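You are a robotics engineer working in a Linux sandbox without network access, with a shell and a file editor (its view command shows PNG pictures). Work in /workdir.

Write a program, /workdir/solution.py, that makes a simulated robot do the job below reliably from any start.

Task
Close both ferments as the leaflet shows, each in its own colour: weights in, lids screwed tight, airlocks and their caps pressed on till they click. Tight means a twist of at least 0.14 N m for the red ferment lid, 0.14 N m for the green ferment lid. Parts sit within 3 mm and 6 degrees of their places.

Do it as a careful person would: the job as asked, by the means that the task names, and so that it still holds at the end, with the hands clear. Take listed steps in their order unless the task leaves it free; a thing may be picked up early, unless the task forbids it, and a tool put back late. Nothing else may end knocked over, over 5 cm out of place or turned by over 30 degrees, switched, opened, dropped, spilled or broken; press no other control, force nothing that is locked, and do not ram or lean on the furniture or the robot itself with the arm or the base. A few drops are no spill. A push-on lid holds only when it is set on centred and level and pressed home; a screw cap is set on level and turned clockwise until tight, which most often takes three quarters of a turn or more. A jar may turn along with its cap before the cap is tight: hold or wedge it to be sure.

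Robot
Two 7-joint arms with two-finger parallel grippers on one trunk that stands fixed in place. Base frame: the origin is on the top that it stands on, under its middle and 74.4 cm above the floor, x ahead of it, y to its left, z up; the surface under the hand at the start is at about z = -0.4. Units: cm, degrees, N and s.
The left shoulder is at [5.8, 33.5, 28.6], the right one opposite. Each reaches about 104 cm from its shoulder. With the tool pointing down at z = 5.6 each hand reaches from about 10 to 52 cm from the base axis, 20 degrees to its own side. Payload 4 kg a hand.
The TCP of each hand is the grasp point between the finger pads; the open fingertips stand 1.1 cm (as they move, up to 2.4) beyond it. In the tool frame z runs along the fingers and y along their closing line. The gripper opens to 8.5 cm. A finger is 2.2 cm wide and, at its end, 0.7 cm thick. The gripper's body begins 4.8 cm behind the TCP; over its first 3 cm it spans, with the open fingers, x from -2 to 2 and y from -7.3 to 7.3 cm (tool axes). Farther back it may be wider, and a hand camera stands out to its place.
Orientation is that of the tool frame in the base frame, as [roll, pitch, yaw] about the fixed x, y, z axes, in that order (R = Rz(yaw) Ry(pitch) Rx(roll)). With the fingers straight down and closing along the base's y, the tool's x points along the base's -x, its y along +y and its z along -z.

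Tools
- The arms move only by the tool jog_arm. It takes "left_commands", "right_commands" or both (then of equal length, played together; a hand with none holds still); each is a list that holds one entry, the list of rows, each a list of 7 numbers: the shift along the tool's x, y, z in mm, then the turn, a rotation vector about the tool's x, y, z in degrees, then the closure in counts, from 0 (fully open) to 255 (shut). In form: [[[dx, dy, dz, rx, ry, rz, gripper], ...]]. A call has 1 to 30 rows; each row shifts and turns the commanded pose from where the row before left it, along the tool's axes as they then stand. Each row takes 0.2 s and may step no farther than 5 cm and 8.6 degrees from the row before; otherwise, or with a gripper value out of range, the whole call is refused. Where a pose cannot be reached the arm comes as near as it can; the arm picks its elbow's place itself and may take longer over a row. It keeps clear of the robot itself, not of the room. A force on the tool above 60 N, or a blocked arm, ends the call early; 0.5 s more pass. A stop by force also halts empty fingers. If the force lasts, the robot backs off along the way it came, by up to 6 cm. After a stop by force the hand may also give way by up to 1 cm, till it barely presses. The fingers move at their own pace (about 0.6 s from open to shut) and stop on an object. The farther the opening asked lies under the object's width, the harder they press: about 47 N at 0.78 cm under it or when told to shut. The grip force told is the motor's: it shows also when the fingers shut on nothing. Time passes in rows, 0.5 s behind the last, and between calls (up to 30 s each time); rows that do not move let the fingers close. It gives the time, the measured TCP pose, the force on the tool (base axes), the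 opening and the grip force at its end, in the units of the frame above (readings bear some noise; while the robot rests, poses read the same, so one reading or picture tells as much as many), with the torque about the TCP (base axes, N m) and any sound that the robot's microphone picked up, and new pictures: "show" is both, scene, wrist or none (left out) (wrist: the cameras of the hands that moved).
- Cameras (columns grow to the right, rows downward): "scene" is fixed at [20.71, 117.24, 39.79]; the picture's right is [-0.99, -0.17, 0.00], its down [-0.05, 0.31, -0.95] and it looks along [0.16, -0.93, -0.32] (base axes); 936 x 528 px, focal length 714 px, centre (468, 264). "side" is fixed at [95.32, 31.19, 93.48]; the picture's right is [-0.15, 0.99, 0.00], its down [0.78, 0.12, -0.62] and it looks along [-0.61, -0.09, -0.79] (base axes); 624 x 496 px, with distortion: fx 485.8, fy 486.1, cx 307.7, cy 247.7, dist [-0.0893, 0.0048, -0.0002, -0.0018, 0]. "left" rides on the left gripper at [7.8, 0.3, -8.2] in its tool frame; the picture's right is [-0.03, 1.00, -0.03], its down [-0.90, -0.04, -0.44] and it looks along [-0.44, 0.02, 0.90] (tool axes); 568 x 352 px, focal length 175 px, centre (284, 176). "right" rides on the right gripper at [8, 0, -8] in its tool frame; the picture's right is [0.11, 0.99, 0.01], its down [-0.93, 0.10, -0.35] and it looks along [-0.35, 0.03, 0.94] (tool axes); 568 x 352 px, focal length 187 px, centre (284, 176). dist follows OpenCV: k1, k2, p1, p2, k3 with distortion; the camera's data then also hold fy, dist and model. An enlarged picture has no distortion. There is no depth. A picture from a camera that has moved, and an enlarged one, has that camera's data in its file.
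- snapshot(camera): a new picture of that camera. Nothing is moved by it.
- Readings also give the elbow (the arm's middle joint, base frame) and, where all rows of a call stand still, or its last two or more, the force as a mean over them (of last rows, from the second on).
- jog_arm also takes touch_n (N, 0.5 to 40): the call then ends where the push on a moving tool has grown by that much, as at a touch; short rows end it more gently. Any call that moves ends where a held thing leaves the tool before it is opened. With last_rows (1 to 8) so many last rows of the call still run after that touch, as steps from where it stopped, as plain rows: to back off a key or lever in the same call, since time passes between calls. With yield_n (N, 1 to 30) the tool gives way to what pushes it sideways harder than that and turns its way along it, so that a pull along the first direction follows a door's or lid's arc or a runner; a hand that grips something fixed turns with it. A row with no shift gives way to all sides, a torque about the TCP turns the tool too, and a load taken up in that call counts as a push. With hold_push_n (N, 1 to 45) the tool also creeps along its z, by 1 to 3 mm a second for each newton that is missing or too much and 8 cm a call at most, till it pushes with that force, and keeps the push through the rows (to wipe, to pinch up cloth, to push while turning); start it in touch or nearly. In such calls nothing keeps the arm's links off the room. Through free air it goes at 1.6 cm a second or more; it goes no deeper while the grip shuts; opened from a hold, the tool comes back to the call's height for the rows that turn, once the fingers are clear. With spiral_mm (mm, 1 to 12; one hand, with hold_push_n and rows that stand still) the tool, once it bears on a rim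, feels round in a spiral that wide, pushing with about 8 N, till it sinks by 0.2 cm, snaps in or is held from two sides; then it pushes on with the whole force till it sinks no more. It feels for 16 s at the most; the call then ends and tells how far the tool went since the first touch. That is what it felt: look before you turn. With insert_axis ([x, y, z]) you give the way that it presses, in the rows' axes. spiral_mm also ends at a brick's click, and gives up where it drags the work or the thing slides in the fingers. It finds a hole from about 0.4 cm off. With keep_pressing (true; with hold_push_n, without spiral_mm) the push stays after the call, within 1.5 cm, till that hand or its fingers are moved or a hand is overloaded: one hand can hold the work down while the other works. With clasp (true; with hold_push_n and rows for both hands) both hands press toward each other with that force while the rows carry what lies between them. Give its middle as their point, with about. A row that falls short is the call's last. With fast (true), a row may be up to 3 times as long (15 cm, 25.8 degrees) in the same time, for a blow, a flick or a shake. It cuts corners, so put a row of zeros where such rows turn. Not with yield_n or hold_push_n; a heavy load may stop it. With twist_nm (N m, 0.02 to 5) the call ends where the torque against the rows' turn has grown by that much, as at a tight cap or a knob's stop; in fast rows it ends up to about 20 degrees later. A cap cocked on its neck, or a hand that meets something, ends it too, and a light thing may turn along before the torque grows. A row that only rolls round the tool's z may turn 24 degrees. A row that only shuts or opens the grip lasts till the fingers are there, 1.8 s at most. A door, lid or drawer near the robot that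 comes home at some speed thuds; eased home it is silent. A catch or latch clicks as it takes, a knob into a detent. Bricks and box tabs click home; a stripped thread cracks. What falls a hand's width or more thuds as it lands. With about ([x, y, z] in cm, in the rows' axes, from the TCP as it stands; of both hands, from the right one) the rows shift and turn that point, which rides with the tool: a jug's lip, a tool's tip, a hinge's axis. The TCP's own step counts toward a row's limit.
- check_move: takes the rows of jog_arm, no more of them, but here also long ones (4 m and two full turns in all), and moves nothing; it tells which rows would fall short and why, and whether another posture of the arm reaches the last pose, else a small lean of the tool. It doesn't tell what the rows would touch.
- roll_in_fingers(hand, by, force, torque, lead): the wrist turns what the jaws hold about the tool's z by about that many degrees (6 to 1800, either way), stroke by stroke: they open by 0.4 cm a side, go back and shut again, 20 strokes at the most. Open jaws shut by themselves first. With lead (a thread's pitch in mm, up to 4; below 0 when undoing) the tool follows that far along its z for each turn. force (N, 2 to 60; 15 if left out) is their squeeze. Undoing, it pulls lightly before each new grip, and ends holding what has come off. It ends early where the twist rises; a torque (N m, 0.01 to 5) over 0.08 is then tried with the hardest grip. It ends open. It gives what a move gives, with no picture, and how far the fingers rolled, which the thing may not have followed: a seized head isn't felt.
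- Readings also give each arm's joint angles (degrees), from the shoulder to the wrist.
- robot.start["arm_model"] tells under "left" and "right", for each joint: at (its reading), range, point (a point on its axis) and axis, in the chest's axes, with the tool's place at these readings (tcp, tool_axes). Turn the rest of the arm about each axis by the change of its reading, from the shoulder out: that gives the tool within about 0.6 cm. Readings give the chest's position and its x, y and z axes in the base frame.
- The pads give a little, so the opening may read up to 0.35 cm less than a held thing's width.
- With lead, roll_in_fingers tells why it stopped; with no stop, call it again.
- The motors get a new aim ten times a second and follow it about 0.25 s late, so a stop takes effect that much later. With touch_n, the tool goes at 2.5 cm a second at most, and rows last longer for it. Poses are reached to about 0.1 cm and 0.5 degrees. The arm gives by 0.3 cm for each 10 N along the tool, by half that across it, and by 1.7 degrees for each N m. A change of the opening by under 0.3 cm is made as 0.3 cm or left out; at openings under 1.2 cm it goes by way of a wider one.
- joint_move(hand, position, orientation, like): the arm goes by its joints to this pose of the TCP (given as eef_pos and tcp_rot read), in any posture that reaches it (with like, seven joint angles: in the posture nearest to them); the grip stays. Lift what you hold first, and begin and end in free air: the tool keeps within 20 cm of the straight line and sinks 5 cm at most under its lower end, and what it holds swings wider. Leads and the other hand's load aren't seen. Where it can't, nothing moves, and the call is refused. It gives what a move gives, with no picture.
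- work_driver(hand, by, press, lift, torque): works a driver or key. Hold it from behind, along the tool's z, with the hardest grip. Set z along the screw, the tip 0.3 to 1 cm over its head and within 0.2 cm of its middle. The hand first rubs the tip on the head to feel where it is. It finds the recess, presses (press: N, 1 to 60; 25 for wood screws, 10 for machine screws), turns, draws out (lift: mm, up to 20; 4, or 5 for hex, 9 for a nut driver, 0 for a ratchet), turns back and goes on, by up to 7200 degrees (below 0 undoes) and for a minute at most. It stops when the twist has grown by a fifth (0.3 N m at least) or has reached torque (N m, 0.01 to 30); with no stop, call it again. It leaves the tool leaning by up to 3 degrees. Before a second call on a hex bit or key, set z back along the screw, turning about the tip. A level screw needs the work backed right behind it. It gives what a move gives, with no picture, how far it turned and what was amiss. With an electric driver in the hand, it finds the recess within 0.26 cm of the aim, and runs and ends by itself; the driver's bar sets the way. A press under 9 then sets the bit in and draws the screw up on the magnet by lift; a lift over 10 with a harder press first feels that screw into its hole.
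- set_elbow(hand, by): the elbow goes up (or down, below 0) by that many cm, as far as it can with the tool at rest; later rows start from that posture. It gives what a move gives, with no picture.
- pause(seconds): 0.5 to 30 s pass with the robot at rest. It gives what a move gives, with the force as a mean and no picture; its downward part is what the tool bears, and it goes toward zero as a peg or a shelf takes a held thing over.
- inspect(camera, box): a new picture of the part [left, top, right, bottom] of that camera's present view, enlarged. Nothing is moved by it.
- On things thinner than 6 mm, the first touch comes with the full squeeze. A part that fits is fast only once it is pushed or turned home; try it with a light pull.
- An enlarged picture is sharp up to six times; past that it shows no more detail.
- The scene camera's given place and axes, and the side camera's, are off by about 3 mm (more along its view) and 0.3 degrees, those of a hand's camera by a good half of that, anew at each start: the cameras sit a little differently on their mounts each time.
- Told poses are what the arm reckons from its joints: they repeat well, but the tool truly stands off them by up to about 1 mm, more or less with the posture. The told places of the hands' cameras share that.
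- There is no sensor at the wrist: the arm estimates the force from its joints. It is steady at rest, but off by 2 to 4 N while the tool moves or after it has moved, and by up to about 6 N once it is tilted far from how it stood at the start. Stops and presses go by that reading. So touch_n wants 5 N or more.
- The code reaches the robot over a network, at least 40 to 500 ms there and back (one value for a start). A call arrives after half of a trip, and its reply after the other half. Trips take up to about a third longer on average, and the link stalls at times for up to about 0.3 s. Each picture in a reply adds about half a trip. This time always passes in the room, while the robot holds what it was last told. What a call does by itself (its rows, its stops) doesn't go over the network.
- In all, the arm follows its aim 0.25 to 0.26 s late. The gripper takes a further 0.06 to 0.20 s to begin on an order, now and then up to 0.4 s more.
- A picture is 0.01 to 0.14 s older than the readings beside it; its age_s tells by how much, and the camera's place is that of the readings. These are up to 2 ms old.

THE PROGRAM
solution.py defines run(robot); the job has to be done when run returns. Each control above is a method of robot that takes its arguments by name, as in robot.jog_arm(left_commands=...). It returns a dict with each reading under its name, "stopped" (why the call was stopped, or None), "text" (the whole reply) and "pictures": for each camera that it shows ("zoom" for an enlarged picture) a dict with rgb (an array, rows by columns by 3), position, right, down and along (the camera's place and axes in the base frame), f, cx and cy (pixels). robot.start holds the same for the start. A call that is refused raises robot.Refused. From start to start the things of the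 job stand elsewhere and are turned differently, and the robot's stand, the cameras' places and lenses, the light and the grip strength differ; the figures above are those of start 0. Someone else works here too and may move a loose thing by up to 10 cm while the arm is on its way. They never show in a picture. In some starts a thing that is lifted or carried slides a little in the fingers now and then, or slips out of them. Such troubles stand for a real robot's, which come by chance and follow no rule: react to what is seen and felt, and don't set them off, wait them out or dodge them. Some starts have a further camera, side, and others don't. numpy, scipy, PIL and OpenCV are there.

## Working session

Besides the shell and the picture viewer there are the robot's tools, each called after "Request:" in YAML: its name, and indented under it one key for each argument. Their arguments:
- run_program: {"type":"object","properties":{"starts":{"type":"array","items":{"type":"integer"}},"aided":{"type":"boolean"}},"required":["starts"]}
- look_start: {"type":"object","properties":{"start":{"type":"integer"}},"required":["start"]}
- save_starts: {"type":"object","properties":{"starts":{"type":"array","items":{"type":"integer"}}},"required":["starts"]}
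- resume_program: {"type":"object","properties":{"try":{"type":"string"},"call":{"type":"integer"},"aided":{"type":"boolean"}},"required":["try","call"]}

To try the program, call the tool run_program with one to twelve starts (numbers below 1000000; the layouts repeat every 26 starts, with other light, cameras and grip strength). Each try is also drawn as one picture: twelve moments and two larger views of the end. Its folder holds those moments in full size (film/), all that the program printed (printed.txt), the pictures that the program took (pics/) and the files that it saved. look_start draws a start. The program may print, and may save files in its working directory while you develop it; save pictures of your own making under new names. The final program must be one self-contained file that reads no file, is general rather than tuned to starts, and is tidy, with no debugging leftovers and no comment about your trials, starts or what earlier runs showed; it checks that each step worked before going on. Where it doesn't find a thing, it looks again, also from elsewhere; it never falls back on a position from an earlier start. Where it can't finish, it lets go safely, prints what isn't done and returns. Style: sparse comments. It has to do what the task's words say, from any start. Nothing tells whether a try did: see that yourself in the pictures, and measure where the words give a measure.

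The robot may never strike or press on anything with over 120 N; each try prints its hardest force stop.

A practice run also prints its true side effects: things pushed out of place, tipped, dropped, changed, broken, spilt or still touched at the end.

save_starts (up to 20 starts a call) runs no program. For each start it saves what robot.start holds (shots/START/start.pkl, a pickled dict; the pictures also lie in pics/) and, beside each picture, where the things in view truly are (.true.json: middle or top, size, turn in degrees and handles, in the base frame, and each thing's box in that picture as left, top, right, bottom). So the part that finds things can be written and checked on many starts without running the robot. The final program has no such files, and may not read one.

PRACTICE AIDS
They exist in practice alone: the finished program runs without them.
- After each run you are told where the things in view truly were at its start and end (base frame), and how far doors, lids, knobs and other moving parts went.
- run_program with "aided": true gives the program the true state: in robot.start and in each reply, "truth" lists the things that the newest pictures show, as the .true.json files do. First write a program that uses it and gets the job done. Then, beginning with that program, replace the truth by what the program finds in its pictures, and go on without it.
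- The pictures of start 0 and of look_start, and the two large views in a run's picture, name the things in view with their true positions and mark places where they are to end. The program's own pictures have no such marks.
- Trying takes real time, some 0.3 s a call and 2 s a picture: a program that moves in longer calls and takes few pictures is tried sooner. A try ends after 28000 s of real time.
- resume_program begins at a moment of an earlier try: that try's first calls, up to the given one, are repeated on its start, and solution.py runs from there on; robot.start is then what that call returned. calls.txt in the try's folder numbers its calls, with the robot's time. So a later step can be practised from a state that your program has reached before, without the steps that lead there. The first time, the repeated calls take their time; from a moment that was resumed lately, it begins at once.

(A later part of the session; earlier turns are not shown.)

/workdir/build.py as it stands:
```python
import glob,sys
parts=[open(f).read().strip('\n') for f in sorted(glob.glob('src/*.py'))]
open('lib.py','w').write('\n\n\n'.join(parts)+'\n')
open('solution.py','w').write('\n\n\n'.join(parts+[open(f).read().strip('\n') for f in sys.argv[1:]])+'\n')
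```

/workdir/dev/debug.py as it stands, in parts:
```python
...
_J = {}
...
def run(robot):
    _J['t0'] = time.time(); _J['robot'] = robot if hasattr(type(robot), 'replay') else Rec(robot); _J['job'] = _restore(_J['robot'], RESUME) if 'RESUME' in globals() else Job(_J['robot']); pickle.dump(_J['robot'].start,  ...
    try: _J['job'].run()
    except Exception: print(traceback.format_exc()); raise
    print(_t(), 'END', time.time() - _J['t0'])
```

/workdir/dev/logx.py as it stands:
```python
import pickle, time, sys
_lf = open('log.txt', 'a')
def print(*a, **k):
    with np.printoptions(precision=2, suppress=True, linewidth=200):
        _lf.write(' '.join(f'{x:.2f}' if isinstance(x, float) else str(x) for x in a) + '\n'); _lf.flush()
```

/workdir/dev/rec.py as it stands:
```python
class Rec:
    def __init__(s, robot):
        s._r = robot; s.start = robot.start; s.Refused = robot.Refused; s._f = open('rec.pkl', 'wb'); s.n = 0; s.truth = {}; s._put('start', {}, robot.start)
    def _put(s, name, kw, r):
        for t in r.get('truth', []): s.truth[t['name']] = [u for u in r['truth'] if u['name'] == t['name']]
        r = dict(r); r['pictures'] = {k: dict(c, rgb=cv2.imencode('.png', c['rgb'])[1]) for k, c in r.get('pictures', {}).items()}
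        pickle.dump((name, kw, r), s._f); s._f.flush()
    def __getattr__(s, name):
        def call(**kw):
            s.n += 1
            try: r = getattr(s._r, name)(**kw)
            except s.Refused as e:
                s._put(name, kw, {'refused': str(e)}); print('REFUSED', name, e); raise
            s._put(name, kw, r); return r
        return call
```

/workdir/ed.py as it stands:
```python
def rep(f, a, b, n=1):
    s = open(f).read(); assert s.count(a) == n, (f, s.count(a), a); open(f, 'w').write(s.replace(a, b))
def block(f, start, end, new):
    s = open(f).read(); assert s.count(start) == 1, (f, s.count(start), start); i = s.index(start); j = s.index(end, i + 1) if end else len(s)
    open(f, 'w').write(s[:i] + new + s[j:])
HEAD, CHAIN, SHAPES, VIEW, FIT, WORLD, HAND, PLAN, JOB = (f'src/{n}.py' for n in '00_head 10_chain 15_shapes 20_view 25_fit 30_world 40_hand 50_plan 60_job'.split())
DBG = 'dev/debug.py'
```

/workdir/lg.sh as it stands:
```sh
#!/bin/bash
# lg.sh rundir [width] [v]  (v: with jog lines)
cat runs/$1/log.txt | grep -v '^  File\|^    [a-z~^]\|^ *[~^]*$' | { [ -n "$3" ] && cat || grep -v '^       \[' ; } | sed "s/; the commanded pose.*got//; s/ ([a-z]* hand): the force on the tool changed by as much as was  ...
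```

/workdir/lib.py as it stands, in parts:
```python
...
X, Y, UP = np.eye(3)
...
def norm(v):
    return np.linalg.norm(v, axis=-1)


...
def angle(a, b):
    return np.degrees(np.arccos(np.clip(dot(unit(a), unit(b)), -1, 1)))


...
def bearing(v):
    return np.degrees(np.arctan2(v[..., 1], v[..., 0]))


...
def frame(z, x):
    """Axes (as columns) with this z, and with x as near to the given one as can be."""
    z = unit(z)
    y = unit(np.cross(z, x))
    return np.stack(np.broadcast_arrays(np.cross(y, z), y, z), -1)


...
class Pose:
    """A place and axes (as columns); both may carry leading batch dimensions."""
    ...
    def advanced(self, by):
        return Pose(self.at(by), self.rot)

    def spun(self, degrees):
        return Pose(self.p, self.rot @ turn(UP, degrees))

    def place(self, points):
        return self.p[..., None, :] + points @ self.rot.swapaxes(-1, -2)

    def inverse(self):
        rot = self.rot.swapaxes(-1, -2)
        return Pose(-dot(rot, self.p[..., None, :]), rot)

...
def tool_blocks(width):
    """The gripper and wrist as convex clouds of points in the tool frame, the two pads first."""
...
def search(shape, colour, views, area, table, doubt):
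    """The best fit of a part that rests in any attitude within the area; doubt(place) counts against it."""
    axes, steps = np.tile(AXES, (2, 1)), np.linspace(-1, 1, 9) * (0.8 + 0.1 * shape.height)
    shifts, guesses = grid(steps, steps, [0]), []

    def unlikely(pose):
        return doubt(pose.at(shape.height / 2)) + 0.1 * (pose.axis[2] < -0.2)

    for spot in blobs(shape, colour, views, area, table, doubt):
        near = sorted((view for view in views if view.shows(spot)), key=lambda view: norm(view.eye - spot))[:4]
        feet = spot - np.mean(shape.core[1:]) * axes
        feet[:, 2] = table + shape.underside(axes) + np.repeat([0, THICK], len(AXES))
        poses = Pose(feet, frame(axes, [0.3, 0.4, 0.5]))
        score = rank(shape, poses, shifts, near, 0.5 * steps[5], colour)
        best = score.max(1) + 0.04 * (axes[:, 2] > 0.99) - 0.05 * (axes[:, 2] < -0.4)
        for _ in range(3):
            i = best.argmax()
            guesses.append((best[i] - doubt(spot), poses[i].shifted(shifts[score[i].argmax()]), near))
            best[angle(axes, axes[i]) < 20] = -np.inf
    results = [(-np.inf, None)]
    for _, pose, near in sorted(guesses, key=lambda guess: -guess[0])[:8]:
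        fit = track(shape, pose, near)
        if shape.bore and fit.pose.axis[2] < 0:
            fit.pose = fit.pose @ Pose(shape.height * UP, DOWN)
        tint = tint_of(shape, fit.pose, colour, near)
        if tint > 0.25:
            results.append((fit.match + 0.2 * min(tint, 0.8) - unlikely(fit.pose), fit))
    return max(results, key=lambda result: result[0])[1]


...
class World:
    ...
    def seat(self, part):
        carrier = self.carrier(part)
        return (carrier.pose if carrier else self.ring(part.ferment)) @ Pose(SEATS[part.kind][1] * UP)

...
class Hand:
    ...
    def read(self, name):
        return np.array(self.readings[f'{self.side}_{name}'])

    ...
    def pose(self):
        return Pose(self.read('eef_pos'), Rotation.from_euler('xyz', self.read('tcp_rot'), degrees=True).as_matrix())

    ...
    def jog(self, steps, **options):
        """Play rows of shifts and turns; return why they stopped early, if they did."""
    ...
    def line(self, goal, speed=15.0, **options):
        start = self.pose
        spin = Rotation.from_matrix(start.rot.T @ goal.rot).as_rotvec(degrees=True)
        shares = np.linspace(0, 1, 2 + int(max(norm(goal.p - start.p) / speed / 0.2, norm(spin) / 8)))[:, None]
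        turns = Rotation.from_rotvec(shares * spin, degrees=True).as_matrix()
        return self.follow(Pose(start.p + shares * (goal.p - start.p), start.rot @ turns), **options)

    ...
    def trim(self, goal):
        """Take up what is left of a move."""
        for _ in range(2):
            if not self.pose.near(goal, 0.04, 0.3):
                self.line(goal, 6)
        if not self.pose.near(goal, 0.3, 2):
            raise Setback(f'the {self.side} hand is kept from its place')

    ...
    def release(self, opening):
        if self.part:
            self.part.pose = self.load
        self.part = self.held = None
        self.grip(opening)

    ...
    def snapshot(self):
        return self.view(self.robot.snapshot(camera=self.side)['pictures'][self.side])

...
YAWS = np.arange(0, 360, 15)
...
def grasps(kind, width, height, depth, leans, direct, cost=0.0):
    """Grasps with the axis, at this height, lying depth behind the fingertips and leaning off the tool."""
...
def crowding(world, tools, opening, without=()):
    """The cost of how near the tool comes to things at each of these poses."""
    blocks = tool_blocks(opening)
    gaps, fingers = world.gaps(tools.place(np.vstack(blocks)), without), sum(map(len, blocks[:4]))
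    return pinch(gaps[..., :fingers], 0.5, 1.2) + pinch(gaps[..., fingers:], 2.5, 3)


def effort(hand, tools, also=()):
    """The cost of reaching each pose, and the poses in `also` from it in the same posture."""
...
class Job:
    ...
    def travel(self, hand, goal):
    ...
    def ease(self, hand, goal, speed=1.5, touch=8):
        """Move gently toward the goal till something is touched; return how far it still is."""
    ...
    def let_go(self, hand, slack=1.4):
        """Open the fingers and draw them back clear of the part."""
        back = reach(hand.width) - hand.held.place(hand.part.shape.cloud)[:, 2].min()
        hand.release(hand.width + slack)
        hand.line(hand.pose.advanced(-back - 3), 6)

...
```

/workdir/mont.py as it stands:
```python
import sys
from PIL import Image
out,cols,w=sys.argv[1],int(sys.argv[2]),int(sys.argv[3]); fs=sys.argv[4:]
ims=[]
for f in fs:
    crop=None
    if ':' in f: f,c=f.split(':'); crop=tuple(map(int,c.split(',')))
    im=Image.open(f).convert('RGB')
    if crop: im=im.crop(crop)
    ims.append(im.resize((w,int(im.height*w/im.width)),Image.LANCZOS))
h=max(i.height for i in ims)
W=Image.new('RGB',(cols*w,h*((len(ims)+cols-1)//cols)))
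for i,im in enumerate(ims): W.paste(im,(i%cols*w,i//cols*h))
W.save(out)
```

View /workdir/runs/013_start10/film.png

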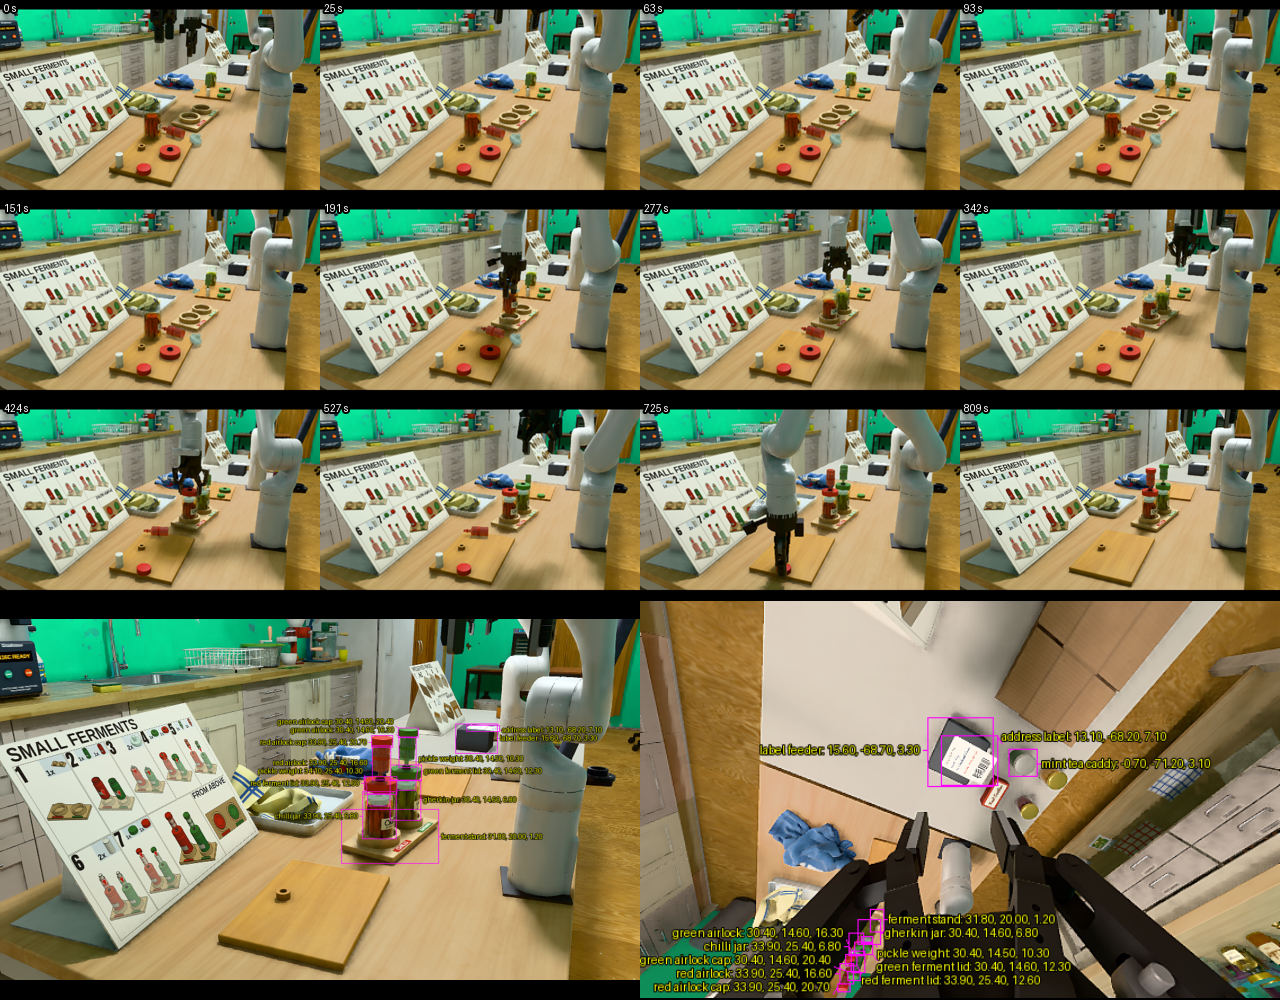

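```bash
cd /workdir; cat > dev/e6.py <<'E'
RESUME = '/workdir/runs/013_start10/state_217.pkl'
def _y(j, tag=''):
    T = _J['robot'].truth; l, a, s = T['red ferment lid'][0], T['chilli jar'][0], T['ferment stand'][0]
    print('         ', tag, 'lid', l['yaw'], l['centre'][2], 'jar', a['yaw'], 'stand', s['yaw'], 'tool', float(bearing(j.hands[0].pose.rot[:, 0])))
def _screw(self, hand, tool):
    self.ease(hand, tool, 0.8); _y(self)
    def tw(deg, n=None, still=0, **k):
        n = n or int(abs(deg) / 12) + 1
        return hand.jog([[0, 0, 0, 0, 0, deg / n]] * n + [[0] * 6] * still, **k)
    def regrip(back):
        part, held, grip, P = hand.part, hand.held, hand.opening, hand.pose
        hand.release(7.2); hand.jog(np.zeros((3, 6)))
        if back: tw(-back)
        hand.trim(P.spun(-back)); hand.grip(grip); hand.part, hand.held = part, held
    tw(160, hold_push_n=15); _y(self); regrip(300)
    tw(270, hold_push_n=15); _y(self); regrip(200)
    for i in range(14): tw(3, still=3, hold_push_n=20, keep_pressing=True); _y(self)
    regrip(0)
    for f in (10, 20, 30, 40):
        tw(8, 4, still=3, hold_push_n=f, keep_pressing=True); _y(self, f); regrip(0)
    hand.jog(np.zeros((4, 6)), hold_push_n=28, keep_pressing=True)
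    for i in range(8): tw(-1, still=3, hold_push_n=28, keep_pressing=True); _y(self, 'undo')
    regrip(0)
    for t in (0.15, 0.2, 0.25, 0.3):
        tw(20, 10, hold_push_n=28, twist_nm=t); _y(self, t)
    self.let_go(hand)
    raise SystemExit
Job.screw_on = _screw
E
python3 build.py dev/logx.py dev/rec.py dev/debug.py dev/e6.py; ls runs/013_start10 | head -30; sed -n '215,219p' runs/013_start10/calls.txt | cut -c1-150
```

```text
calls.txt
dbg
film
film.png
first.pkl
log.txt
pics
printed.txt
rec.pkl
solution.py
state_118.pkl
state_145.pkl
state_190.pkl
state_217.pkl
state_254.pkl
state_288.pkl
state_304.pkl
state_332.pkl
state_361.pkl
state_387.pkl
state_413.pkl
state_440.pkl
state_87.pkl
215 356.4 s jog_arm
216 358.0 s jog_arm
217 358.4 s inspect
218 362.7 s jog_arm
219 367.2 s jog_arm
```

Request:
resume_program:
  try: "013_start10"
  call: 217
  aided: true

```text
start 10: the program crashed; ended at 366 s after 6 calls; force stops 0; side effects: none; picture: runs/014_start10/film.png
truly, at the start (base frame, cm): ferment stand middle [31.8, 20.0, 1.2], turned -107.0 degrees; chilli jar middle [43.4, 41.8, 6.5], turned -86.0 degrees; pickle weight middle [28.6, 40.5, 1.8], turned 89.0 degrees; airlock bell middle [46.5, 60.9, 2.7], turned -140.0 degrees; gherkin jar middle [30.7, -27.6, 6.5], turned -102.0 degrees; pickle weight middle [37.5, -13.9, 1.7], turned 73.0 degrees; airlock bell middle [30.3, -7.9, 2.7], turned 60.0 degrees; red ferment lid middle [34.9, 51.2, 1.8], turned -95.0 degrees; red airlock middle [37.4, 38.9, 2.4], turned -59.0 degrees; red airlock cap middle [39.4, 61.2, 1.4], turned 68.0 degrees; green ferment lid middle [22.4, -18.0, 1.8], turned -96.0 degrees; green airlock middle [31.5, -18.9, 5.0], turned -96.0 degrees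; green airlock cap middle [23.8, -8.3, 1.4], turned -100.0 degrees; enamel tray middle [58.3, 10.2, 0.8], turned -98.0 degrees; butter muslin middle [60.7, 13.2, 2.8], its own corners [[48.2, 17.5, 3.5], [55.6, 6.3, 0.0], [59.9, 1.7, 1.6], [60.7, 13.8, 6.2]], 28% lying open; chilli board middle [39.3, 50.4, 0.8], turned -95.0 degrees
truly, at the end (base frame, cm): ferment stand middle [31.8, 20.0, 1.2], turned -107.0 degrees; chilli jar middle [33.9, 25.3, 6.8], turned -119.0 degrees; pickle weight middle [34.0, 25.2, 10.3], turned 56.0 degrees; airlock bell middle [46.5, 60.9, 2.7], turned -140.0 degrees; gherkin jar middle [30.5, 14.5, 6.8], turned -89.0 degrees; pickle weight middle [30.5, 14.5, 10.3], turned 69.0 degrees; airlock bell middle [30.3, -7.9, 2.7], turned 60.0 degrees; red ferment lid middle [34.9, 51.2, 1.8], turned -94.0 degrees; red airlock middle [37.5, 39.1, 2.4], turned 71.0 degrees; red airlock cap middle [39.4, 61.2, 1.4], turned 68.0 degrees; green ferment lid middle [22.4, -18.0, 1.8], turned -96.0 degrees; green airlock middle [31.5, -18.9, 5.0], turned -96.0 degrees; green airlock cap middle [23.8, -8.2, 1.4], turned -100.0 degrees; butter muslin middle [60.7, 13.2, 2.8], its own corners [[48.2, 17.5, 3.5], [55.6, 6.3, 0.0], [59.9, 1.7, 1.6], [60.7, 13.8, 6.2]], 28% lying open; enamel tray middle [58.3, 10.2, 0.8], turned -98.0 degrees; chilli board middle [39.3, 50.4, 0.8], turned -94.0 degrees
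Traceback (most recent call last):
  File "solution.py", line 1707, in run
    try: _J['job'].run()
         ~~~~~~~~~~~~~^^
  File "solution.py", line 1573, in run
    self.fit(part)
    ~~~~~~~~^^^^^^
  File "solution.py", line 1642, in g
    try: r = f(self, *a, **k)
             ~^^^^^^^^^^^^^^^
  File "solution.py", line 1539, in fit
    pick = self.take(part)
  File "solution.py", line 1642, in g
    try: r = f(self, *a, **k)
             ~^^^^^^^^^^^^^^^
  File "solution.py", line 1441, in take
    pick = self.approach(part)
  File "solution.py", line 1642, in g
    try: r = f(self, *a, **k)
             ~^^^^^^^^^^^^^^^
  File "solution.py", line 1432, in approach
    if not self.confirm(part, views):
           ~~~~~~~~~~~~^^^^^^^^^^^^^
  File "solution.py", line 1641, in g
    if before: before(self, *a, **k)
               ~~~~~~^^^^^^^^^^^^^^^
  File "solution.py", line 1663, in <lambda>
    _hook(Job, 'confirm', _cf, lambda *a: _J['fits'].clear())
                                          ~~^^^^^^^^
KeyError: 'fits'
```

```bash
cd /workdir; D=$(ls runs | tail -1); echo $D; ./lg.sh $D 200 v | sed "s/'hold_push_n'/hp/; s/'twist_nm'/tw/; s/, 'keep_pressing': True//; s/\[3[0-9.]* 2[0-9.]* /[/" | awk '/ load /{p=1} p' | tr '\n' '~' | sed 's/~ \([a-z0-9. ]*lid \)/ | \1/g' | tr '~' '\n'
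```

```text
014_start10
```

```bash
cd /workdir; python3 - <<'E'
from ed import *
rep(DBG,"_J = {}","_J = {'fits': []}")
rep(DBG,"except Exception: print(traceback.format_exc()); raise","except (Exception, SystemExit): print('CRASH', traceback.format_exc().replace('\\n', '\\n>'))")
rep(JOB,"""            for _ in range(3):
                try:
                    if not part.pose:""","""            for _ in range(3 * (not part.fitted)):
                try:
                    if not part.pose:""")
E
python3 build.py dev/logx.py dev/rec.py dev/debug.py dev/e6.py
```

```text
(no output)
```

Request:
resume_program:
  try: "013_start10"
  call: 217
  aided: true

```text
start 10: the program ran to its end; ended at 538 s after 101 calls; force stops 0; side effects: none; picture: runs/015_start10/film.png
truly, at the start (base frame, cm): ferment stand middle [31.8, 20.0, 1.2], turned -107.0 degrees; chilli jar middle [43.4, 41.8, 6.5], turned -86.0 degrees; pickle weight middle [28.6, 40.5, 1.8], turned 89.0 degrees; airlock bell middle [46.5, 60.9, 2.7], turned -140.0 degrees; gherkin jar middle [30.7, -27.6, 6.5], turned -102.0 degrees; pickle weight middle [37.5, -13.9, 1.7], turned 73.0 degrees; airlock bell middle [30.3, -7.9, 2.7], turned 60.0 degrees; red ferment lid middle [34.9, 51.2, 1.8], turned -95.0 degrees; red airlock middle [37.4, 38.9, 2.4], turned -59.0 degrees; red airlock cap middle [39.4, 61.2, 1.4], turned 68.0 degrees; green ferment lid middle [22.4, -18.0, 1.8], turned -96.0 degrees; green airlock middle [31.5, -18.9, 5.0], turned -96.0 degrees; green airlock cap middle [23.8, -8.3, 1.4], turned -100.0 degrees; enamel tray middle [58.3, 10.2, 0.8], turned -98.0 degrees; butter muslin middle [60.7, 13.2, 2.8], its own corners [[48.2, 17.5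, 3.5], [55.6, 6.3, 0.0], [59.9, 1.7, 1.6], [60.7, 13.8, 6.2]], 28% lying open; chilli board middle [39.3, 50.4, 0.8], turned -95.0 degrees
truly, at the end (base frame, cm): ferment stand middle [31.9, 20.0, 1.2], turned -108.0 degrees; chilli jar middle [34.0, 25.4, 6.8], turned -157.0 degrees; pickle weight middle [34.2, 25.3, 10.3], turned 17.0 degrees; airlock bell middle [46.5, 60.9, 2.7], turned -140.0 degrees; gherkin jar middle [30.6, 14.5, 6.8], turned -89.0 degrees; pickle weight middle [30.6, 14.5, 10.3], turned 68.0 degrees; airlock bell middle [30.3, -7.9, 2.7], turned 60.0 degrees; red ferment lid middle [34.0, 25.4, 12.3], turned 59.0 degrees; red airlock middle [42.6, 40.7, 2.4], turned -80.0 degrees; red airlock cap middle [39.4, 61.2, 1.4], turned 68.0 degrees; green ferment lid middle [22.4, -18.0, 1.8], turned -96.0 degrees; green airlock middle [31.5, -18.9, 5.0], turned -96.0 degrees; green airlock cap middle [23.8, -8.2, 1.4], turned -100.0 degrees; chilli board middle [39.3, 50.4, 0.8], turned -94.0 degrees; butter muslin middle [60.7, 13.2, 2.8], its own corners [[48.2, 17.5, 3.5], [55.6, 6.3, 0.0], [59.9, 1.7, 1.6], [60.7, 13.8, 6.2]], 28% lying open; enamel tray middle [58.3, 10.2, 0.8], turned -98.0 degrees
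```

```bash
cd /workdir; D=$(ls runs | tail -1); echo $D; ./lg.sh $D 200 v | grep -v '^>' | sed "s/'hold_push_n'/hp/; s/'twist_nm'/tw/; s/, 'keep_pressing': True//; s/\[3[0-9.]* 2[0-9.]* /[/" | awk '/ load /{p=1} p' | tr '\n' '~' | sed 's/~ \([a-z0-9. ]*lid \)/ | \1/g' | tr '~' '\n'
```

```text
015_start10
 load [239 401s] m 0.86 0.86 moved [-0.01 -0.01 0.04] 0.13 at [15.96] tilt 0.2 err [ 0.04 -0.01 -0.04] true tilt 0
 [242 407s] l 13 t8 [14.01] F [ 0.8 -1.2 0.7] Mz 0.13 w 6.04 39.90 j7 6 ["stopped in row 11 TOUCH"] short 0.57
 [243 409s] l 4 t8 [14. ] F [ 0.5 -0.8 0.8] Mz 0.12 w 6.04 40.20 j7 5 ["stopped in row 4 TOUCH"] short 0.56 | lid -172.00 12.80 jar -118.00 stand -107.00 tool -17.10
 [244 414s] l 14 {hp: 15} [13.82] F [-3.9 -0.3 13.6] Mz -0.04 w 6.04 40.30 j7 148 short 0.38 | lid 28.00 12.60 jar -120.00 stand -107.00 tool -177.10
 [245 415s] l 1 [13.83] F [ 1. -0.1 0.7] Mz -0.06 w 7.24 0.10 j7 148 
 [246 417s] l 3 [13.83] F [ 1. -0.2 0.5] Mz -0.06 w 7.24 0.20 j7 148 
 [250 427s] l 1 [13.76] F [ 1.7 0.4 -0.6] Mz -0.04 w 6.09 40.30 j7 -119 
 [251 435s] l 23 {hp: 15} [13.46] F [ 0.2 2.6 12.1] Mz 0.09 w 6.09 39.70 j7 119 short 0.02 | lid 118.00 12.30 jar -121.00 stand -107.00 tool -146.90
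 [252 437s] l 1 [13.46] F [ 1.8 1.7 -1.4] Mz -0.01 w 7.28 0.00 j7 119 
 [253 438s] l 3 [13.47] F [ 1.8 1.8 -1.2] Mz -0.02 w 7.28 0.10 j7 119 
 [256 445s] l 1 [13.44] F [-0.4 -0.2 -0.5] Mz -0.04 w 6.09 40.50 j7 -59 
 [257 447s] l 4 {hp: 20} [13.42] F [-4.4 0.9 20.4] Mz 0.20 w 6.09 40.50 j7 -56 short -0.02 | lid 115.00 12.30 jar -122.00 stand -107.00 tool 50.10
 [258 449s] l 4 {hp: 20} [13.42] F [-3.9 -0.1 18.6] Mz 0.14 w 6.09 40.50 j7 -54 short -0.02 | lid 112.00 12.30 jar -122.00 stand -107.00 tool 47.20
 [259 450s] l 4 {hp: 20} [13.41] F [-3.3 0.6 19.6] Mz 0.07 w 6.09 40.30 j7 -51 short -0.03 | lid 109.00 12.30 jar -123.00 stand -107.00 tool 44.10
 [260 452s] l 4 {hp: 20} [13.4 ] F [-3.1 1.3 21.6] Mz 0.09 w 6.09 40.70 j7 -48 short -0.04 | lid 106.00 12.30 jar -123.00 stand -107.00 tool 41.50
 [261 454s] l 4 {hp: 20} [13.4 ] F [-3.8 1.2 20.9] Mz 0.11 w 6.09 40.50 j7 -46 short -0.04 | lid 103.00 12.30 jar -123.00 stand -107.00 tool 38.30
 [262 455s] l 4 {hp: 20} [13.39] F [-3.6 1.9 20.2] Mz 0.13 w 6.09 40.20 j7 -43 short -0.05 | lid 100.00 12.30 jar -124.00 stand -107.00 tool 35.30
 [263 457s] l 4 {hp: 20} [13.37] F [-3.3 1.2 20.3] Mz 0.11 w 6.09 40.30 j7 -40 short -0.07 | lid 97.00 12.30 jar -124.00 stand -107.00 tool 32.20
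 [264 458s] l 4 {hp: 20} [13.37] F [-2.7 1.7 18.4] Mz 0.16 w 6.09 40.20 j7 -37 short -0.07 | lid 94.00 12.30 jar -125.00 stand -107.00 tool 29.30
 [265 460s] l 4 {hp: 20} [13.36] F [-3.1 0.5 20.5] Mz 0.20 w 6.09 40.30 j7 -35 short -0.08 | lid 91.00 12.30 jar -125.00 stand -107.00 tool 26.50
 [266 462s] l 4 {hp: 20} [13.35] F [-2.9 1.9 19.7] Mz 0.19 w 6.09 40.30 j7 -32 short -0.09 | lid 89.00 12.30 jar -128.00 stand -107.00 tool 23.60
 [267 463s] l 4 {hp: 20} [13.32] F [-3.3 3.1 19.6] Mz 0.28 w 6.09 40.30 j7 -29 short -0.12 | lid 86.00 12.30 jar -130.00 stand -107.00 tool 20.60
 [268 465s] l 4 {hp: 20} [13.31] F [-1.8 3.2 19.2] Mz 0.35 w 6.09 40.40 j7 -26 short -0.13 | lid 83.00 12.30 jar -133.00 stand -107.00 tool 17.50
 [269 467s] l 4 {hp: 20} [13.28] F [-0.7 4.3 18.7] Mz 0.15 w 6.09 40.50 j7 -24 short -0.16 | lid 81.00 12.30 jar -136.00 stand -107.00 tool 14.40
 [270 468s] l 4 {hp: 20} [13.18] F [-0.3 4.5 18.3] Mz 0.14 w 6.09 40.00 j7 -22 short -0.26 | lid 79.00 12.30 jar -137.00 stand -108.00 tool 11.60
 [271 470s] l 1 [12.37] F [ 2.9 0.3 -1.3] Mz 0.12 w 7.16 0.10 j7 -21 
 [272 471s] l 3 [12.39] F [ 2.9 0.1 -1.4] Mz 0.13 w 7.16 0.10 j7 -21 
 [275 474s] l 1 [13.2 ] F [ 3.8 1.1 -0.7] Mz -0.06 w 6.09 32.90 j7 -23 
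 [276 477s] l 7 {hp: 10} [13.19] F [-1.3 2.5 11.4] Mz 0.13 w 6.09 33.10 j7 -15 short -0.25 | 10 lid 71.00 12.30 jar -145.00 stand -108.00 tool 3.90
 [277 478s] l 1 [12.77] F [ 1.4 1.1 -0.1] Mz -0.06 w 7.21 0.10 j7 -16 
 [278 479s] l 3 [12.78] F [ 1.4 1.3 -0.1] Mz -0.07 w 7.21 0.10 j7 -16 
 [280 482s] l 1 [13.19] F [ 1.8 1.8 -2.8] Mz -0.21 w 6.09 40.10 j7 -15 
 [281 485s] l 7 {hp: 20} [12.97] F [-0.5 0.7 19.2] Mz 0.20 w 6.04 38.50 j7 -8 short -0.47 | 20 lid 67.00 12.30 jar -149.00 stand -108.00 tool -3.90
 [282 486s] l 1 [12.11] F [ 2.3 -0.3 -0.1] Mz 0.07 w 7.24 0.00 j7 -7 
 [283 487s] l 3 [12.13] F [ 2.4 -0.4 -0.2] Mz 0.09 w 7.24 0.00 j7 -7 
 [286 491s] l 1 [12.98] F [ 2.6 1.2 -0.8] Mz -0.14 w 6.04 40.30 j7 -7 
 [287 494s] l 7 {hp: 30} [12.62] F [-3.6 1.9 28.2] Mz 0.15 w 5.97 37.20 j7 0 short -0.82 | 30 lid 64.00 12.30 jar -152.00 stand -108.00 tool -11.70
 [288 495s] l 1 [11.5 ] F [ 4. 1.5 -0.6] Mz -0.02 w 7.24 0.10 j7 0 
 [289 496s] l 3 [11.48] F [ 4. 1.9 -0.3] Mz -0.05 w 7.24 0.10 j7 0 
 [292 500s] l 1 [12.63] F [1.3 2.4 1.2] Mz 0.01 w 5.97 31.30 j7 -1 
 [293 502s] l 7 {hp: 40} [11.11] F [-2.1 -1.6 24.7] Mz 0.31 w 5.92 33.30 j7 5 short -2.33 | 40 lid 59.00 12.30 jar -158.00 stand -108.00 tool -18.90
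 [294 503s] l 1 [9.63] F [ 0.6 0.1 -0.2] Mz 0.05 w 7.16 0.10 j7 6 
 [295 505s] l 3 [9.64] F [ 0.6 0.2 -0.1] Mz 0.04 w 7.16 0.10 j7 6 
 [298 509s] l 1 [11.06] F [ 2.3 -1.3 -0.4] Mz -0.03 w 5.92 32.60 j7 5 
 [299 510s] l 4 {hp: 28} [11.06] F [-3.1 0.8 28.6] Mz -0.12 w 5.92 32.50 j7 5 short -2.38
 [300 512s] l 4 {hp: 28} [11.05] F [-3. 0.6 28.1] Mz -0.29 w 5.92 32.90 j7 4 short -2.39 | undo lid 59.00 12.30 jar -157.00 stand -108.00 tool -18.40
 [301 514s] l 4 {hp: 28} [11.04] F [-3.4 1.5 28. ] Mz -0.30 w 5.92 32.80 j7 4 short -2.40 | undo lid 60.00 12.30 jar -156.00 stand -108.00 tool -17.70
 [302 515s] l 4 {hp: 28} [11.04] F [-4.1 -1.5 27.7] Mz -0.03 w 5.92 32.80 j7 3 short -2.40 | undo lid 61.00 12.30 jar -155.00 stand -108.00 tool -16.40
 [303 517s] l 4 {hp: 28} [11.04] F [-3.4 -0.1 28. ] Mz -0.18 w 5.92 32.80 j7 2 short -2.40 | undo lid 62.00 12.30 jar -155.00 stand -108.00 tool -15.80
 [304 519s] l 4 {hp: 28} [11.03] F [-3.4 -0.6 28.2] Mz -0.33 w 5.92 32.30 j7 1 short -2.41 | undo lid 63.00 12.30 jar -154.00 stand -108.00 tool -15.00
 [305 520s] l 4 {hp: 28} [11.02] F [-3.5 -3.2 28. ] Mz -0.27 w 5.92 33.10 j7 0 short -2.42 | undo lid 64.00 12.30 jar -153.00 stand -108.00 tool -13.90
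 [306 522s] l 4 {hp: 28} [11.01] F [-3.1 -2.2 28.3] Mz -0.23 w 5.92 32.00 j7 0 short -2.43 | undo lid 64.00 12.30 jar -152.00 stand -108.00 tool -13.30
 [307 524s] l 4 {hp: 28} [10.94] F [-3.6 -2.8 27.9] Mz -0.27 w 5.92 33.30 j7 0 short -2.50 | undo lid 65.00 12.30 jar -151.00 stand -108.00 tool -12.10
 [308 525s] l 1 [9.82] F [0.7 0.3 1.1] Mz 0.07 w 7.28 0.00 j7 0 
 [309 526s] l 3 [9.84] F [0.7 0.3 1. ] Mz 0.06 w 7.28 0.10 j7 0 
 [312 530s] l 1 [10.93] F [ 1.2 -0.4 -0.5] Mz -0.08 w 5.92 32.90 j7 0 
 [313 531s] l 10 {hp: 28, tw: 0.15} [10.9 ] F [ 0.8 -0.4 0.9] Mz 0.08 w 5.88 32.40 j7 0 ['stopped in row 3 (left hand): the torque grew by the amount asked; the commande | 0.15 lid 64.00 12.30 jar -153.00 stand -108.00 tool -14.00
 [314 532s] l 10 {hp: 28, tw: 0.2} [10.89] F [ 2.2 0. -0.2] Mz -0.10 w 5.92 32.10 j7 2 ['stopped in row 3 (left hand): the torque grew by the amount asked; the commanded | 0.20 lid 62.00 12.30 jar -155.00 stand -108.00 tool -16.10
 [315 534s] l 10 {hp: 28, tw: 0.25} [10.88] F [ 0.8 1.1 -0.2] Mz 0.05 w 5.92 32.10 j7 4 ['stopped in row 3 (left hand): the torque grew by the amount asked; the commande | 0.25 lid 60.00 12.30 jar -156.00 stand -108.00 tool -17.90
 [316 535s] l 10 {hp: 28, tw: 0.3} [10.87] F [ 1.8 -0.6 -0.6] Mz 0.04 w 5.92 32.60 j7 5 ['stopped in row 3 (left hand): the torque grew by the amount asked; the commande | 0.30 lid 59.00 12.30 jar -157.00 stand -108.00 tool -19.10
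 [317 536s] l 1 [10.87] F [ 2.6 -0.7 -1.4] Mz 0.05 w 7.36 0.00 j7 5 
CRASH Traceback (most recent call last):
[318 538s] END 346.99
```

```bash
cd /workdir; cat > dev/e6.py <<'E'
RESUME = '/workdir/runs/013_start10/state_217.pkl'
def _y(j, tag=''):
    T = _J['robot'].truth; l, a, s = T['red ferment lid'][0], T['chilli jar'][0], T['ferment stand'][0]
    h = j.hands[0]; c = j.world.parts['red', 'jar'].pose.p
    print('         ', tag, 'lid', l['yaw'], l['centre'][2], 'jar', a['yaw'], 'rel', (l['yaw'] - a['yaw']) % 360, 'stand', s['yaw'], 'L', float((h.read('moment') + np.cross(h.pose.p - c, h.read('contact_force')) / 100)[2]))
def _screw(self, hand, tool):
    self.ease(hand, tool, 0.8); _y(self)
    def tw(deg, n=None, still=0, lead=0, **k):
        n = n or int(abs(deg) / 12) + 1
        return hand.jog([[0, 0, lead * deg / n / 360, 0, 0, deg / n]] * n + [[0] * 6] * still, **k)
    def regrip(back):
        grip, P = hand.opening, hand.pose
        hand.release(7.2)
        if back: tw(-back)
        hand.trim(P.spun(-back)); hand.grip(grip)
    lid = hand.part
    tw(160, hold_push_n=8); _y(self); regrip(300)
    tw(270, hold_push_n=8); _y(self); regrip(200)
    tw(40, lead=4); _y(self, 'no push')
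    tw(40, hold_push_n=8); _y(self, 8)
    tw(30, hold_push_n=15); _y(self, 15)
    P = hand.pose; hand.release(7.2); hand.line(P.advanced(-5)); hand.grip(4.2)
    lid.pose = self.world.seat(lid); lid.fitted = True
    self.ease(hand, P, 1.0)
    for f in (25, 35, 45):
        tw(24, 8, hold_push_n=f, keep_pressing=True); _y(self, f)
    hand.line(P.advanced(-10))
    w = self.world; jar = w.parts['red', 'jar']; best = (99, None)
    for g in grasps('jar', 6.0, 5.5, 0.8, (60, 70, 80), True):
        tools = Pose(jar.pose.p).spun(YAWS) @ g.held.inverse()
        c = effort(hand, tools, [tools.advanced(-8)]) + crowding(w, tools, 8, [jar]) + crowding(w, tools.advanced(-8), 8, [jar])
        pts = tools.place(np.vstack(tool_blocks(6))); r = np.where(pts[..., 2] > jar.pose.p[2] + 12, norm((pts - jar.pose.p)[..., :2]), 99).min(1)
        print('hold', angle(g.held.axis, -UP), tools.rot[0, 2, 0], c.min(), r[0])
        c += np.maximum(6 - r, 0)
        if c.min() < best[0]: best = (c.min(), tools[c.argmin()])
    hold = best[1]; hand.opening = 8.2; self.travel(hand, hold.advanced(-8)); hand.line(hold, 5); hand.trim(hold); hand.grip(5.0)
    print('holding', hand.read('joint angles'), hold.axis)
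    hand = self.hands[1]; hand.opening = 8
    tools = Pose(P.p, np.stack([frame(-UP, s * hold.axis) for s in (1, -1)])); top = tools[effort(hand, tools).argmin()]
    self.travel(hand, top.advanced(-8)); hand.line(top, 4); hand.trim(top); hand.grip(5.2)
    self.robot.snapshot(camera='scene'); _y(self)
    for i in range(9): tw(-3 if i < 3 else -8, still=2, lead=4); _y(self, 'undo')
    for i in range(24): tw(4, still=2, lead=4); _y(self, 'do')
    regrip(50); _y(self)
    for i in range(6): tw(10, still=2, lead=4); _y(self, 'more')
    hand.grip(0); tw(20); _y(self)
    hand.release(7.2); _y(self)
    raise SystemExit
Job.screw_on = _screw
E
python3 build.py dev/logx.py dev/rec.py dev/debug.py dev/e6.py
```

```text
(no output)
```

Request:
resume_program:
  try: "013_start10"
  call: 217
  aided: true

```text
start 10: the program ran to its end; ended at 570 s after 110 calls; force stops 0; side effects: fj jar red is still touched; picture: runs/016_start10/film.png
truly, at the start (base frame, cm): ferment stand middle [31.8, 20.0, 1.2], turned -107.0 degrees; chilli jar middle [43.4, 41.8, 6.5], turned -86.0 degrees; pickle weight middle [28.6, 40.5, 1.8], turned 89.0 degrees; airlock bell middle [46.5, 60.9, 2.7], turned -140.0 degrees; gherkin jar middle [30.7, -27.6, 6.5], turned -102.0 degrees; pickle weight middle [37.5, -13.9, 1.7], turned 73.0 degrees; airlock bell middle [30.3, -7.9, 2.7], turned 60.0 degrees; red ferment lid middle [34.9, 51.2, 1.8], turned -95.0 degrees; red airlock middle [37.4, 38.9, 2.4], turned -59.0 degrees; red airlock cap middle [39.4, 61.2, 1.4], turned 68.0 degrees; green ferment lid middle [22.4, -18.0, 1.8], turned -96.0 degrees; green airlock middle [31.5, -18.9, 5.0], turned -96.0 degrees; green airlock cap middle [23.8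, -8.3, 1.4], turned -100.0 degrees; enamel tray middle [58.3, 10.2, 0.8], turned -98.0 degrees; butter muslin middle [60.7, 13.2, 2.8], its own corners [[48.2, 17.5, 3.5], [55.6, 6.3, 0.0], [59.9, 1.7, 1.6], [60.7, 13.8, 6.2]], 28% lying open; chilli board middle [39.3, 50.4, 0.8], turned -95.0 degrees
truly, at the end (base frame, cm): ferment stand middle [31.8, 20.0, 1.2], turned -107.0 degrees; chilli jar middle [33.8, 25.2, 6.8], turned 147.0 degrees; pickle weight middle [33.6, 25.3, 10.3], turned -38.0 degrees; airlock bell middle [46.5, 60.9, 2.7], turned -140.0 degrees; gherkin jar middle [30.5, 14.5, 6.8], turned -89.0 degrees; pickle weight middle [30.5, 14.5, 10.3], turned 69.0 degrees; airlock bell middle [30.3, -7.9, 2.7], turned 60.0 degrees; red ferment lid middle [33.8, 25.2, 12.3], turned 20.0 degrees; red airlock middle [42.6, 40.7, 2.4], turned -80.0 degrees; red airlock cap middle [39.4, 61.2, 1.4], turned 68.0 degrees; green ferment lid middle [22.4, -18.0, 1.8], turned -96.0 degrees; green airlock middle [31.5, -18.9, 5.0], turned -96.0 degrees; green airlock cap middle [23.8, -8.2, 1.4], turned -100.0 degrees; chilli board middle [39.3, 50.4, 0.8], turned -94.0 degrees; enamel tray middle [58.3, 10.2, 0.8], turned -98.0 degrees; butter muslin middle [60.7, 13.2, 2.8], its own corners [[48.2, 17.5, 3.5], [55.6, 6.3, 0.0], [59.9, 1.7, 1.6], [60.7, 13.8, 6.2]], 28% lying open
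```

```bash
cd /workdir; cat > tmp/l6.sh <<'E'
D=$(ls runs | tail -1); echo $D; ./lg.sh $D 260 v | sed "s/'hold_push_n'/hp/; s/'twist_nm'/tw/; s/, 'keep_pressing': True//; s/\[3[0-9.]* 2[0-9.]* /[/; s/\.00 / /g" | awk '/ load /{p=1} p' | tr '\n' '~' | sed 's/~ \([a-z0-9. ]*lid \)/ | \1/g' | tr '~' '\n' | grep -v '^> \|^$\|^\^'
E
bash tmp/l6.sh
```

```text
016_start10
 load [239 404s] m 0.88 0.88 moved [ 0.02 -0.01 0.06] 0.08 at [15.65] tilt 0.2 err [ 0.1 -0.08 -0.05] true tilt 0
 [243 411s] l 13 t8 [13.99] F [ 2.2 -2. 1.3] Mz 0.08 w 6.09 40.20 j7 2 ["stopped in row 10 TOUCH"] short 0.86
 [244 413s] l 6 t8 [13.99] F [ 1.8 -1.5 0.9] Mz 0.09 w 6.09 40.60 j7 3 ["stopped in row 4 TOUCH"] short 0.86 | lid -156 12.80 jar -119 rel 323 stand -107 L 0.09
 [245 418s] l 14 {hp: 8} [13.83] F [-0.3 2.3 6.5] Mz 0.03 w 6.09 40.40 j7 145 short 0.70 | lid 44 12.60 jar -127 rel 171 stand -107 L 0.03
 [246 420s] l 1 [13.83] F [ 1. 0.3 -1.4] Mz 0.01 w 7.28 0.10 j7 146 
 [250 429s] l 1 [13.9 ] F [0.7 1.2 2.5] Mz 0.10 w 6 39.90 j7 -124 
 [251 438s] l 23 {hp: 8} [13.63] F [2.5 0.2 8.7] Mz 0.05 w 6 40 j7 117  | lid 134 12.30 jar -128 rel 262 stand -107 L 0.05
 [252 439s] l 1 [13.62] F [3.3 0.5 0.3] Mz 0.02 w 7.21 0.10 j7 117 
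 [256 448s] l 1 [13.68] F [1.7 1.1 0. ] Mz 0.06 w 6.04 39.90 j7 -62  | no push lid 94 12.40 jar -161 rel 255 stand -107 L 0.07
 [258 451s] l 4 {hp: 8} [13.68] F [1. 2.7 9. ] Mz 0.10 w 6.04 40.30 j7 9  | 8 lid 54 12.30 jar 174 rel 240 stand -107 L 0.10
 [259 453s] l 3 {hp: 15} [13.64] F [-0.4 5.3 16.6] Mz 0.27 w 6.04 40.50 j7 35  | 15 lid 24 12.30 jar 152 rel 232 stand -107 L 0.28
 [260 454s] l 1 [13.65] F [ 2.3 1.8 -0.5] Mz 0.06 w 7.24 0 j7 36 
 [262 457s] l 1 [18. ] F [ 4.1 1.2 -0.6] Mz -0.02 w 4.23 0 j7 38 
 [263 461s] l 22 t8 [15.1 ] F [2. 0.5 0.6] Mz 0.13 w 4.23 0.40 j7 37 ["stopped in row 17 TOUCH"]
 [264 463s] l 8 t8 [15.11] F [1.9 0.5 1.3] Mz 0.04 w 4.23 0.10 j7 36 ["stopped in row 4 TOUCH"]
 [265 466s] l 8 {hp: 25} [15.09] F [-2.7 -4.9 26.8] Mz 0.37 w 4.11 5.10 j7 58  | 25 lid 18 12.30 jar 146 rel 232 stand -107 L 0.35
 [266 468s] l 8 {hp: 35} [15.02] F [-0.9 -2.8 33.2] Mz 0.49 w 4.23 9.10 j7 79  | 35 lid 16 12.30 jar 144 rel 232 stand -107 L 0.48
 [267 471s] l 8 {hp: 45} [14.91] F [ 1.3 2.2 41. ] Mz 0.40 w 4.49 13.20 j7 100  | 45 lid 11 12.30 jar 139 rel 232 stand -107 L 0.42
 [268 472s] l 9 [15.14] F [ 5. -1.5 2.4] Mz -0.05 w 4.08 0.10 j7 91 ['stopped in row 2 (left hand): the held thing left the tool; the commanded pose is now the measured one']
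hold 60 -0.87 1 5.39
hold 70 0.94 1.94 5.48
hold 80 0.98 2.17 7.46
hold 80 -0.98 28.58 8.25
hold 70 -0.94 2.63 6.90
hold 60 0.87 2.05 3.47
 [272 484s] l 1 [6.77] F [ 3.1 -0.8 -0.3] Mz -0.40 w 5.97 36.90 j7 -7 
holding [ -2.8 60.1 6.6 90.3 -23.4 89.4 -7. ] [-0.75 -0.43 -0.5 ]
 [279 502s] r 1 [13.61] F [ 2.9 -2.2 1.3] Mz 0.08 w 6.09 40.30 j7 -45  | lid 20 12.30 jar 147 rel 233 stand -107 L -0.31 | undo lid 23 12.30 jar 148 rel 235 stand -107 L -0.09 | undo lid 25 12.30 jar 148 rel 237 stand -107 L -0.11 | undo lid 29 12.30 jar 148 rel 241 stand -107 L -0.11 | undo lid 37 12.30 jar 148 rel 249 stand -107 L -0.23 | undo lid 45 12.30 jar 147 rel 258 stand -107 L -0.19 | undo lid 53 12.30 jar 147 rel 266 stand -107 L -0.31 | undo lid 61 12.40 jar 147 rel 274 stand -107 L -0.28 | undo lid 69 12.40 jar 148 rel 281 stand -107 L -0.23 | undo lid 77 12.40 jar 148 rel 289 stand -107 L -0.14 | do lid 73 12.40 jar 148 rel 285 stand -107 L -0.02 | do lid 69 12.40 jar 148 rel 281 stand -107 L -0.22 | do lid 65 12.40 jar 148 rel 277 stand -107 L -0.10 | do lid 61 12.40 jar 148 rel 273 stand -107 L 0.01 | do lid 57 12.40 jar 148 rel 269 stand -107 L -0.08 | do lid 53 12.30 jar 148 rel 265 stand -107 L 0.11 | do lid 49 12.30 jar 148 rel 261 stand -107 L 0.00 | do lid 45 12.30 jar 148 rel 257 stand -107 L -0.05 | do lid 42 12.30 jar 148 rel 254 stand -107 L -0.06 | do lid 37 12.30 jar 147 rel 250 stand -107 L 0.01 | do lid 34 12.30 jar 147 rel 247 stand -107 L -0.03 | do lid 29 12.30 jar 147 rel 242 stand -107 L -0.28 | do lid 26 12.30 jar 147 rel 239 stand -107 L -0.36 | do lid 22 12.30 jar 147 rel 235 stand -107 L -0.40 | do lid 19 12.30 jar 147 rel 232 stand -107 L -0.68 | do lid 18 12.30 jar 146 rel 232 stand -107 L -0.93 | do lid 18 12.30 jar 146 rel 232 stand -107 L -0.88 | do lid 18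 12.30 jar 146 rel 232 stand -107 L -0.94 | do lid 18 12.30 jar 146 rel 232 stand -107 L -1.21 | do lid 18 12.30 jar 146 rel 232 stand -107 L -1.19 | do lid 18 12.30 jar 146 rel 232 stand -107 L -1.10 | do lid 18 12.30 jar 146 rel 232 stand -107 L -0.90 | do lid 18 12.30 jar 146 rel 232 stand -107 L -0.89 | do lid 18 12.30 jar 146 rel 232 stand -107 L -1.10
 [314 552s] r 1 [13.64] F [0.2 0.3 0.7] Mz 0.20 w 7.24 0.10 j7 -80 
 [318 557s] r 1 [13.58] F [ 0.5 -2.6 0.4] Mz -0.03 w 6.04 40.10 j7 -32  | lid 20 12.30 jar 147 rel 233 stand -107 L 0.02 | more lid 18 12.30 jar 146 rel 232 stand -107 L -1.30 | more lid 18 12.30 jar 146 rel 232 stand -107 L -0.98 | more lid 18 12.30 jar 146 rel 232 stand -107 L -1.13 | more lid 18 12.30 jar 146 rel 232 stand -107 L -1.16 | more lid 18 12.30 jar 146 rel 232 stand -107 L -1.02 | more lid 18 12.30 jar 146 rel 232 stand -107 L -1.29
 [325 567s] r 1 [13.52] F [ 0.4 -3.2 1.2] Mz 0.96 w 6.09 41 j7 -85  | lid 17 12.30 jar 145 rel 232 stand -107 L -1.59
 [327 570s] r 1 [13.55] F [ 0. -0.3 -0.9] Mz -0.02 w 7.21 0 j7 -106  | lid 20 12.30 jar 148 rel 232 stand -107 L -0.16
CRASH Traceback (most recent call last):
>SystemExit
>
[327 570s] END 443.86
```

```bash
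cd /workdir
python3 mont.py tmp/a.png 6 250 $(ls runs/013_start10/dbg/*held*.png | tail -10) $(ls runs/013_start13/dbg/*held*.png | tail -8) $(ls runs/013_start13/dbg/*for-*.png | awk 'NR%4==0')
```

```text
(no output)
```

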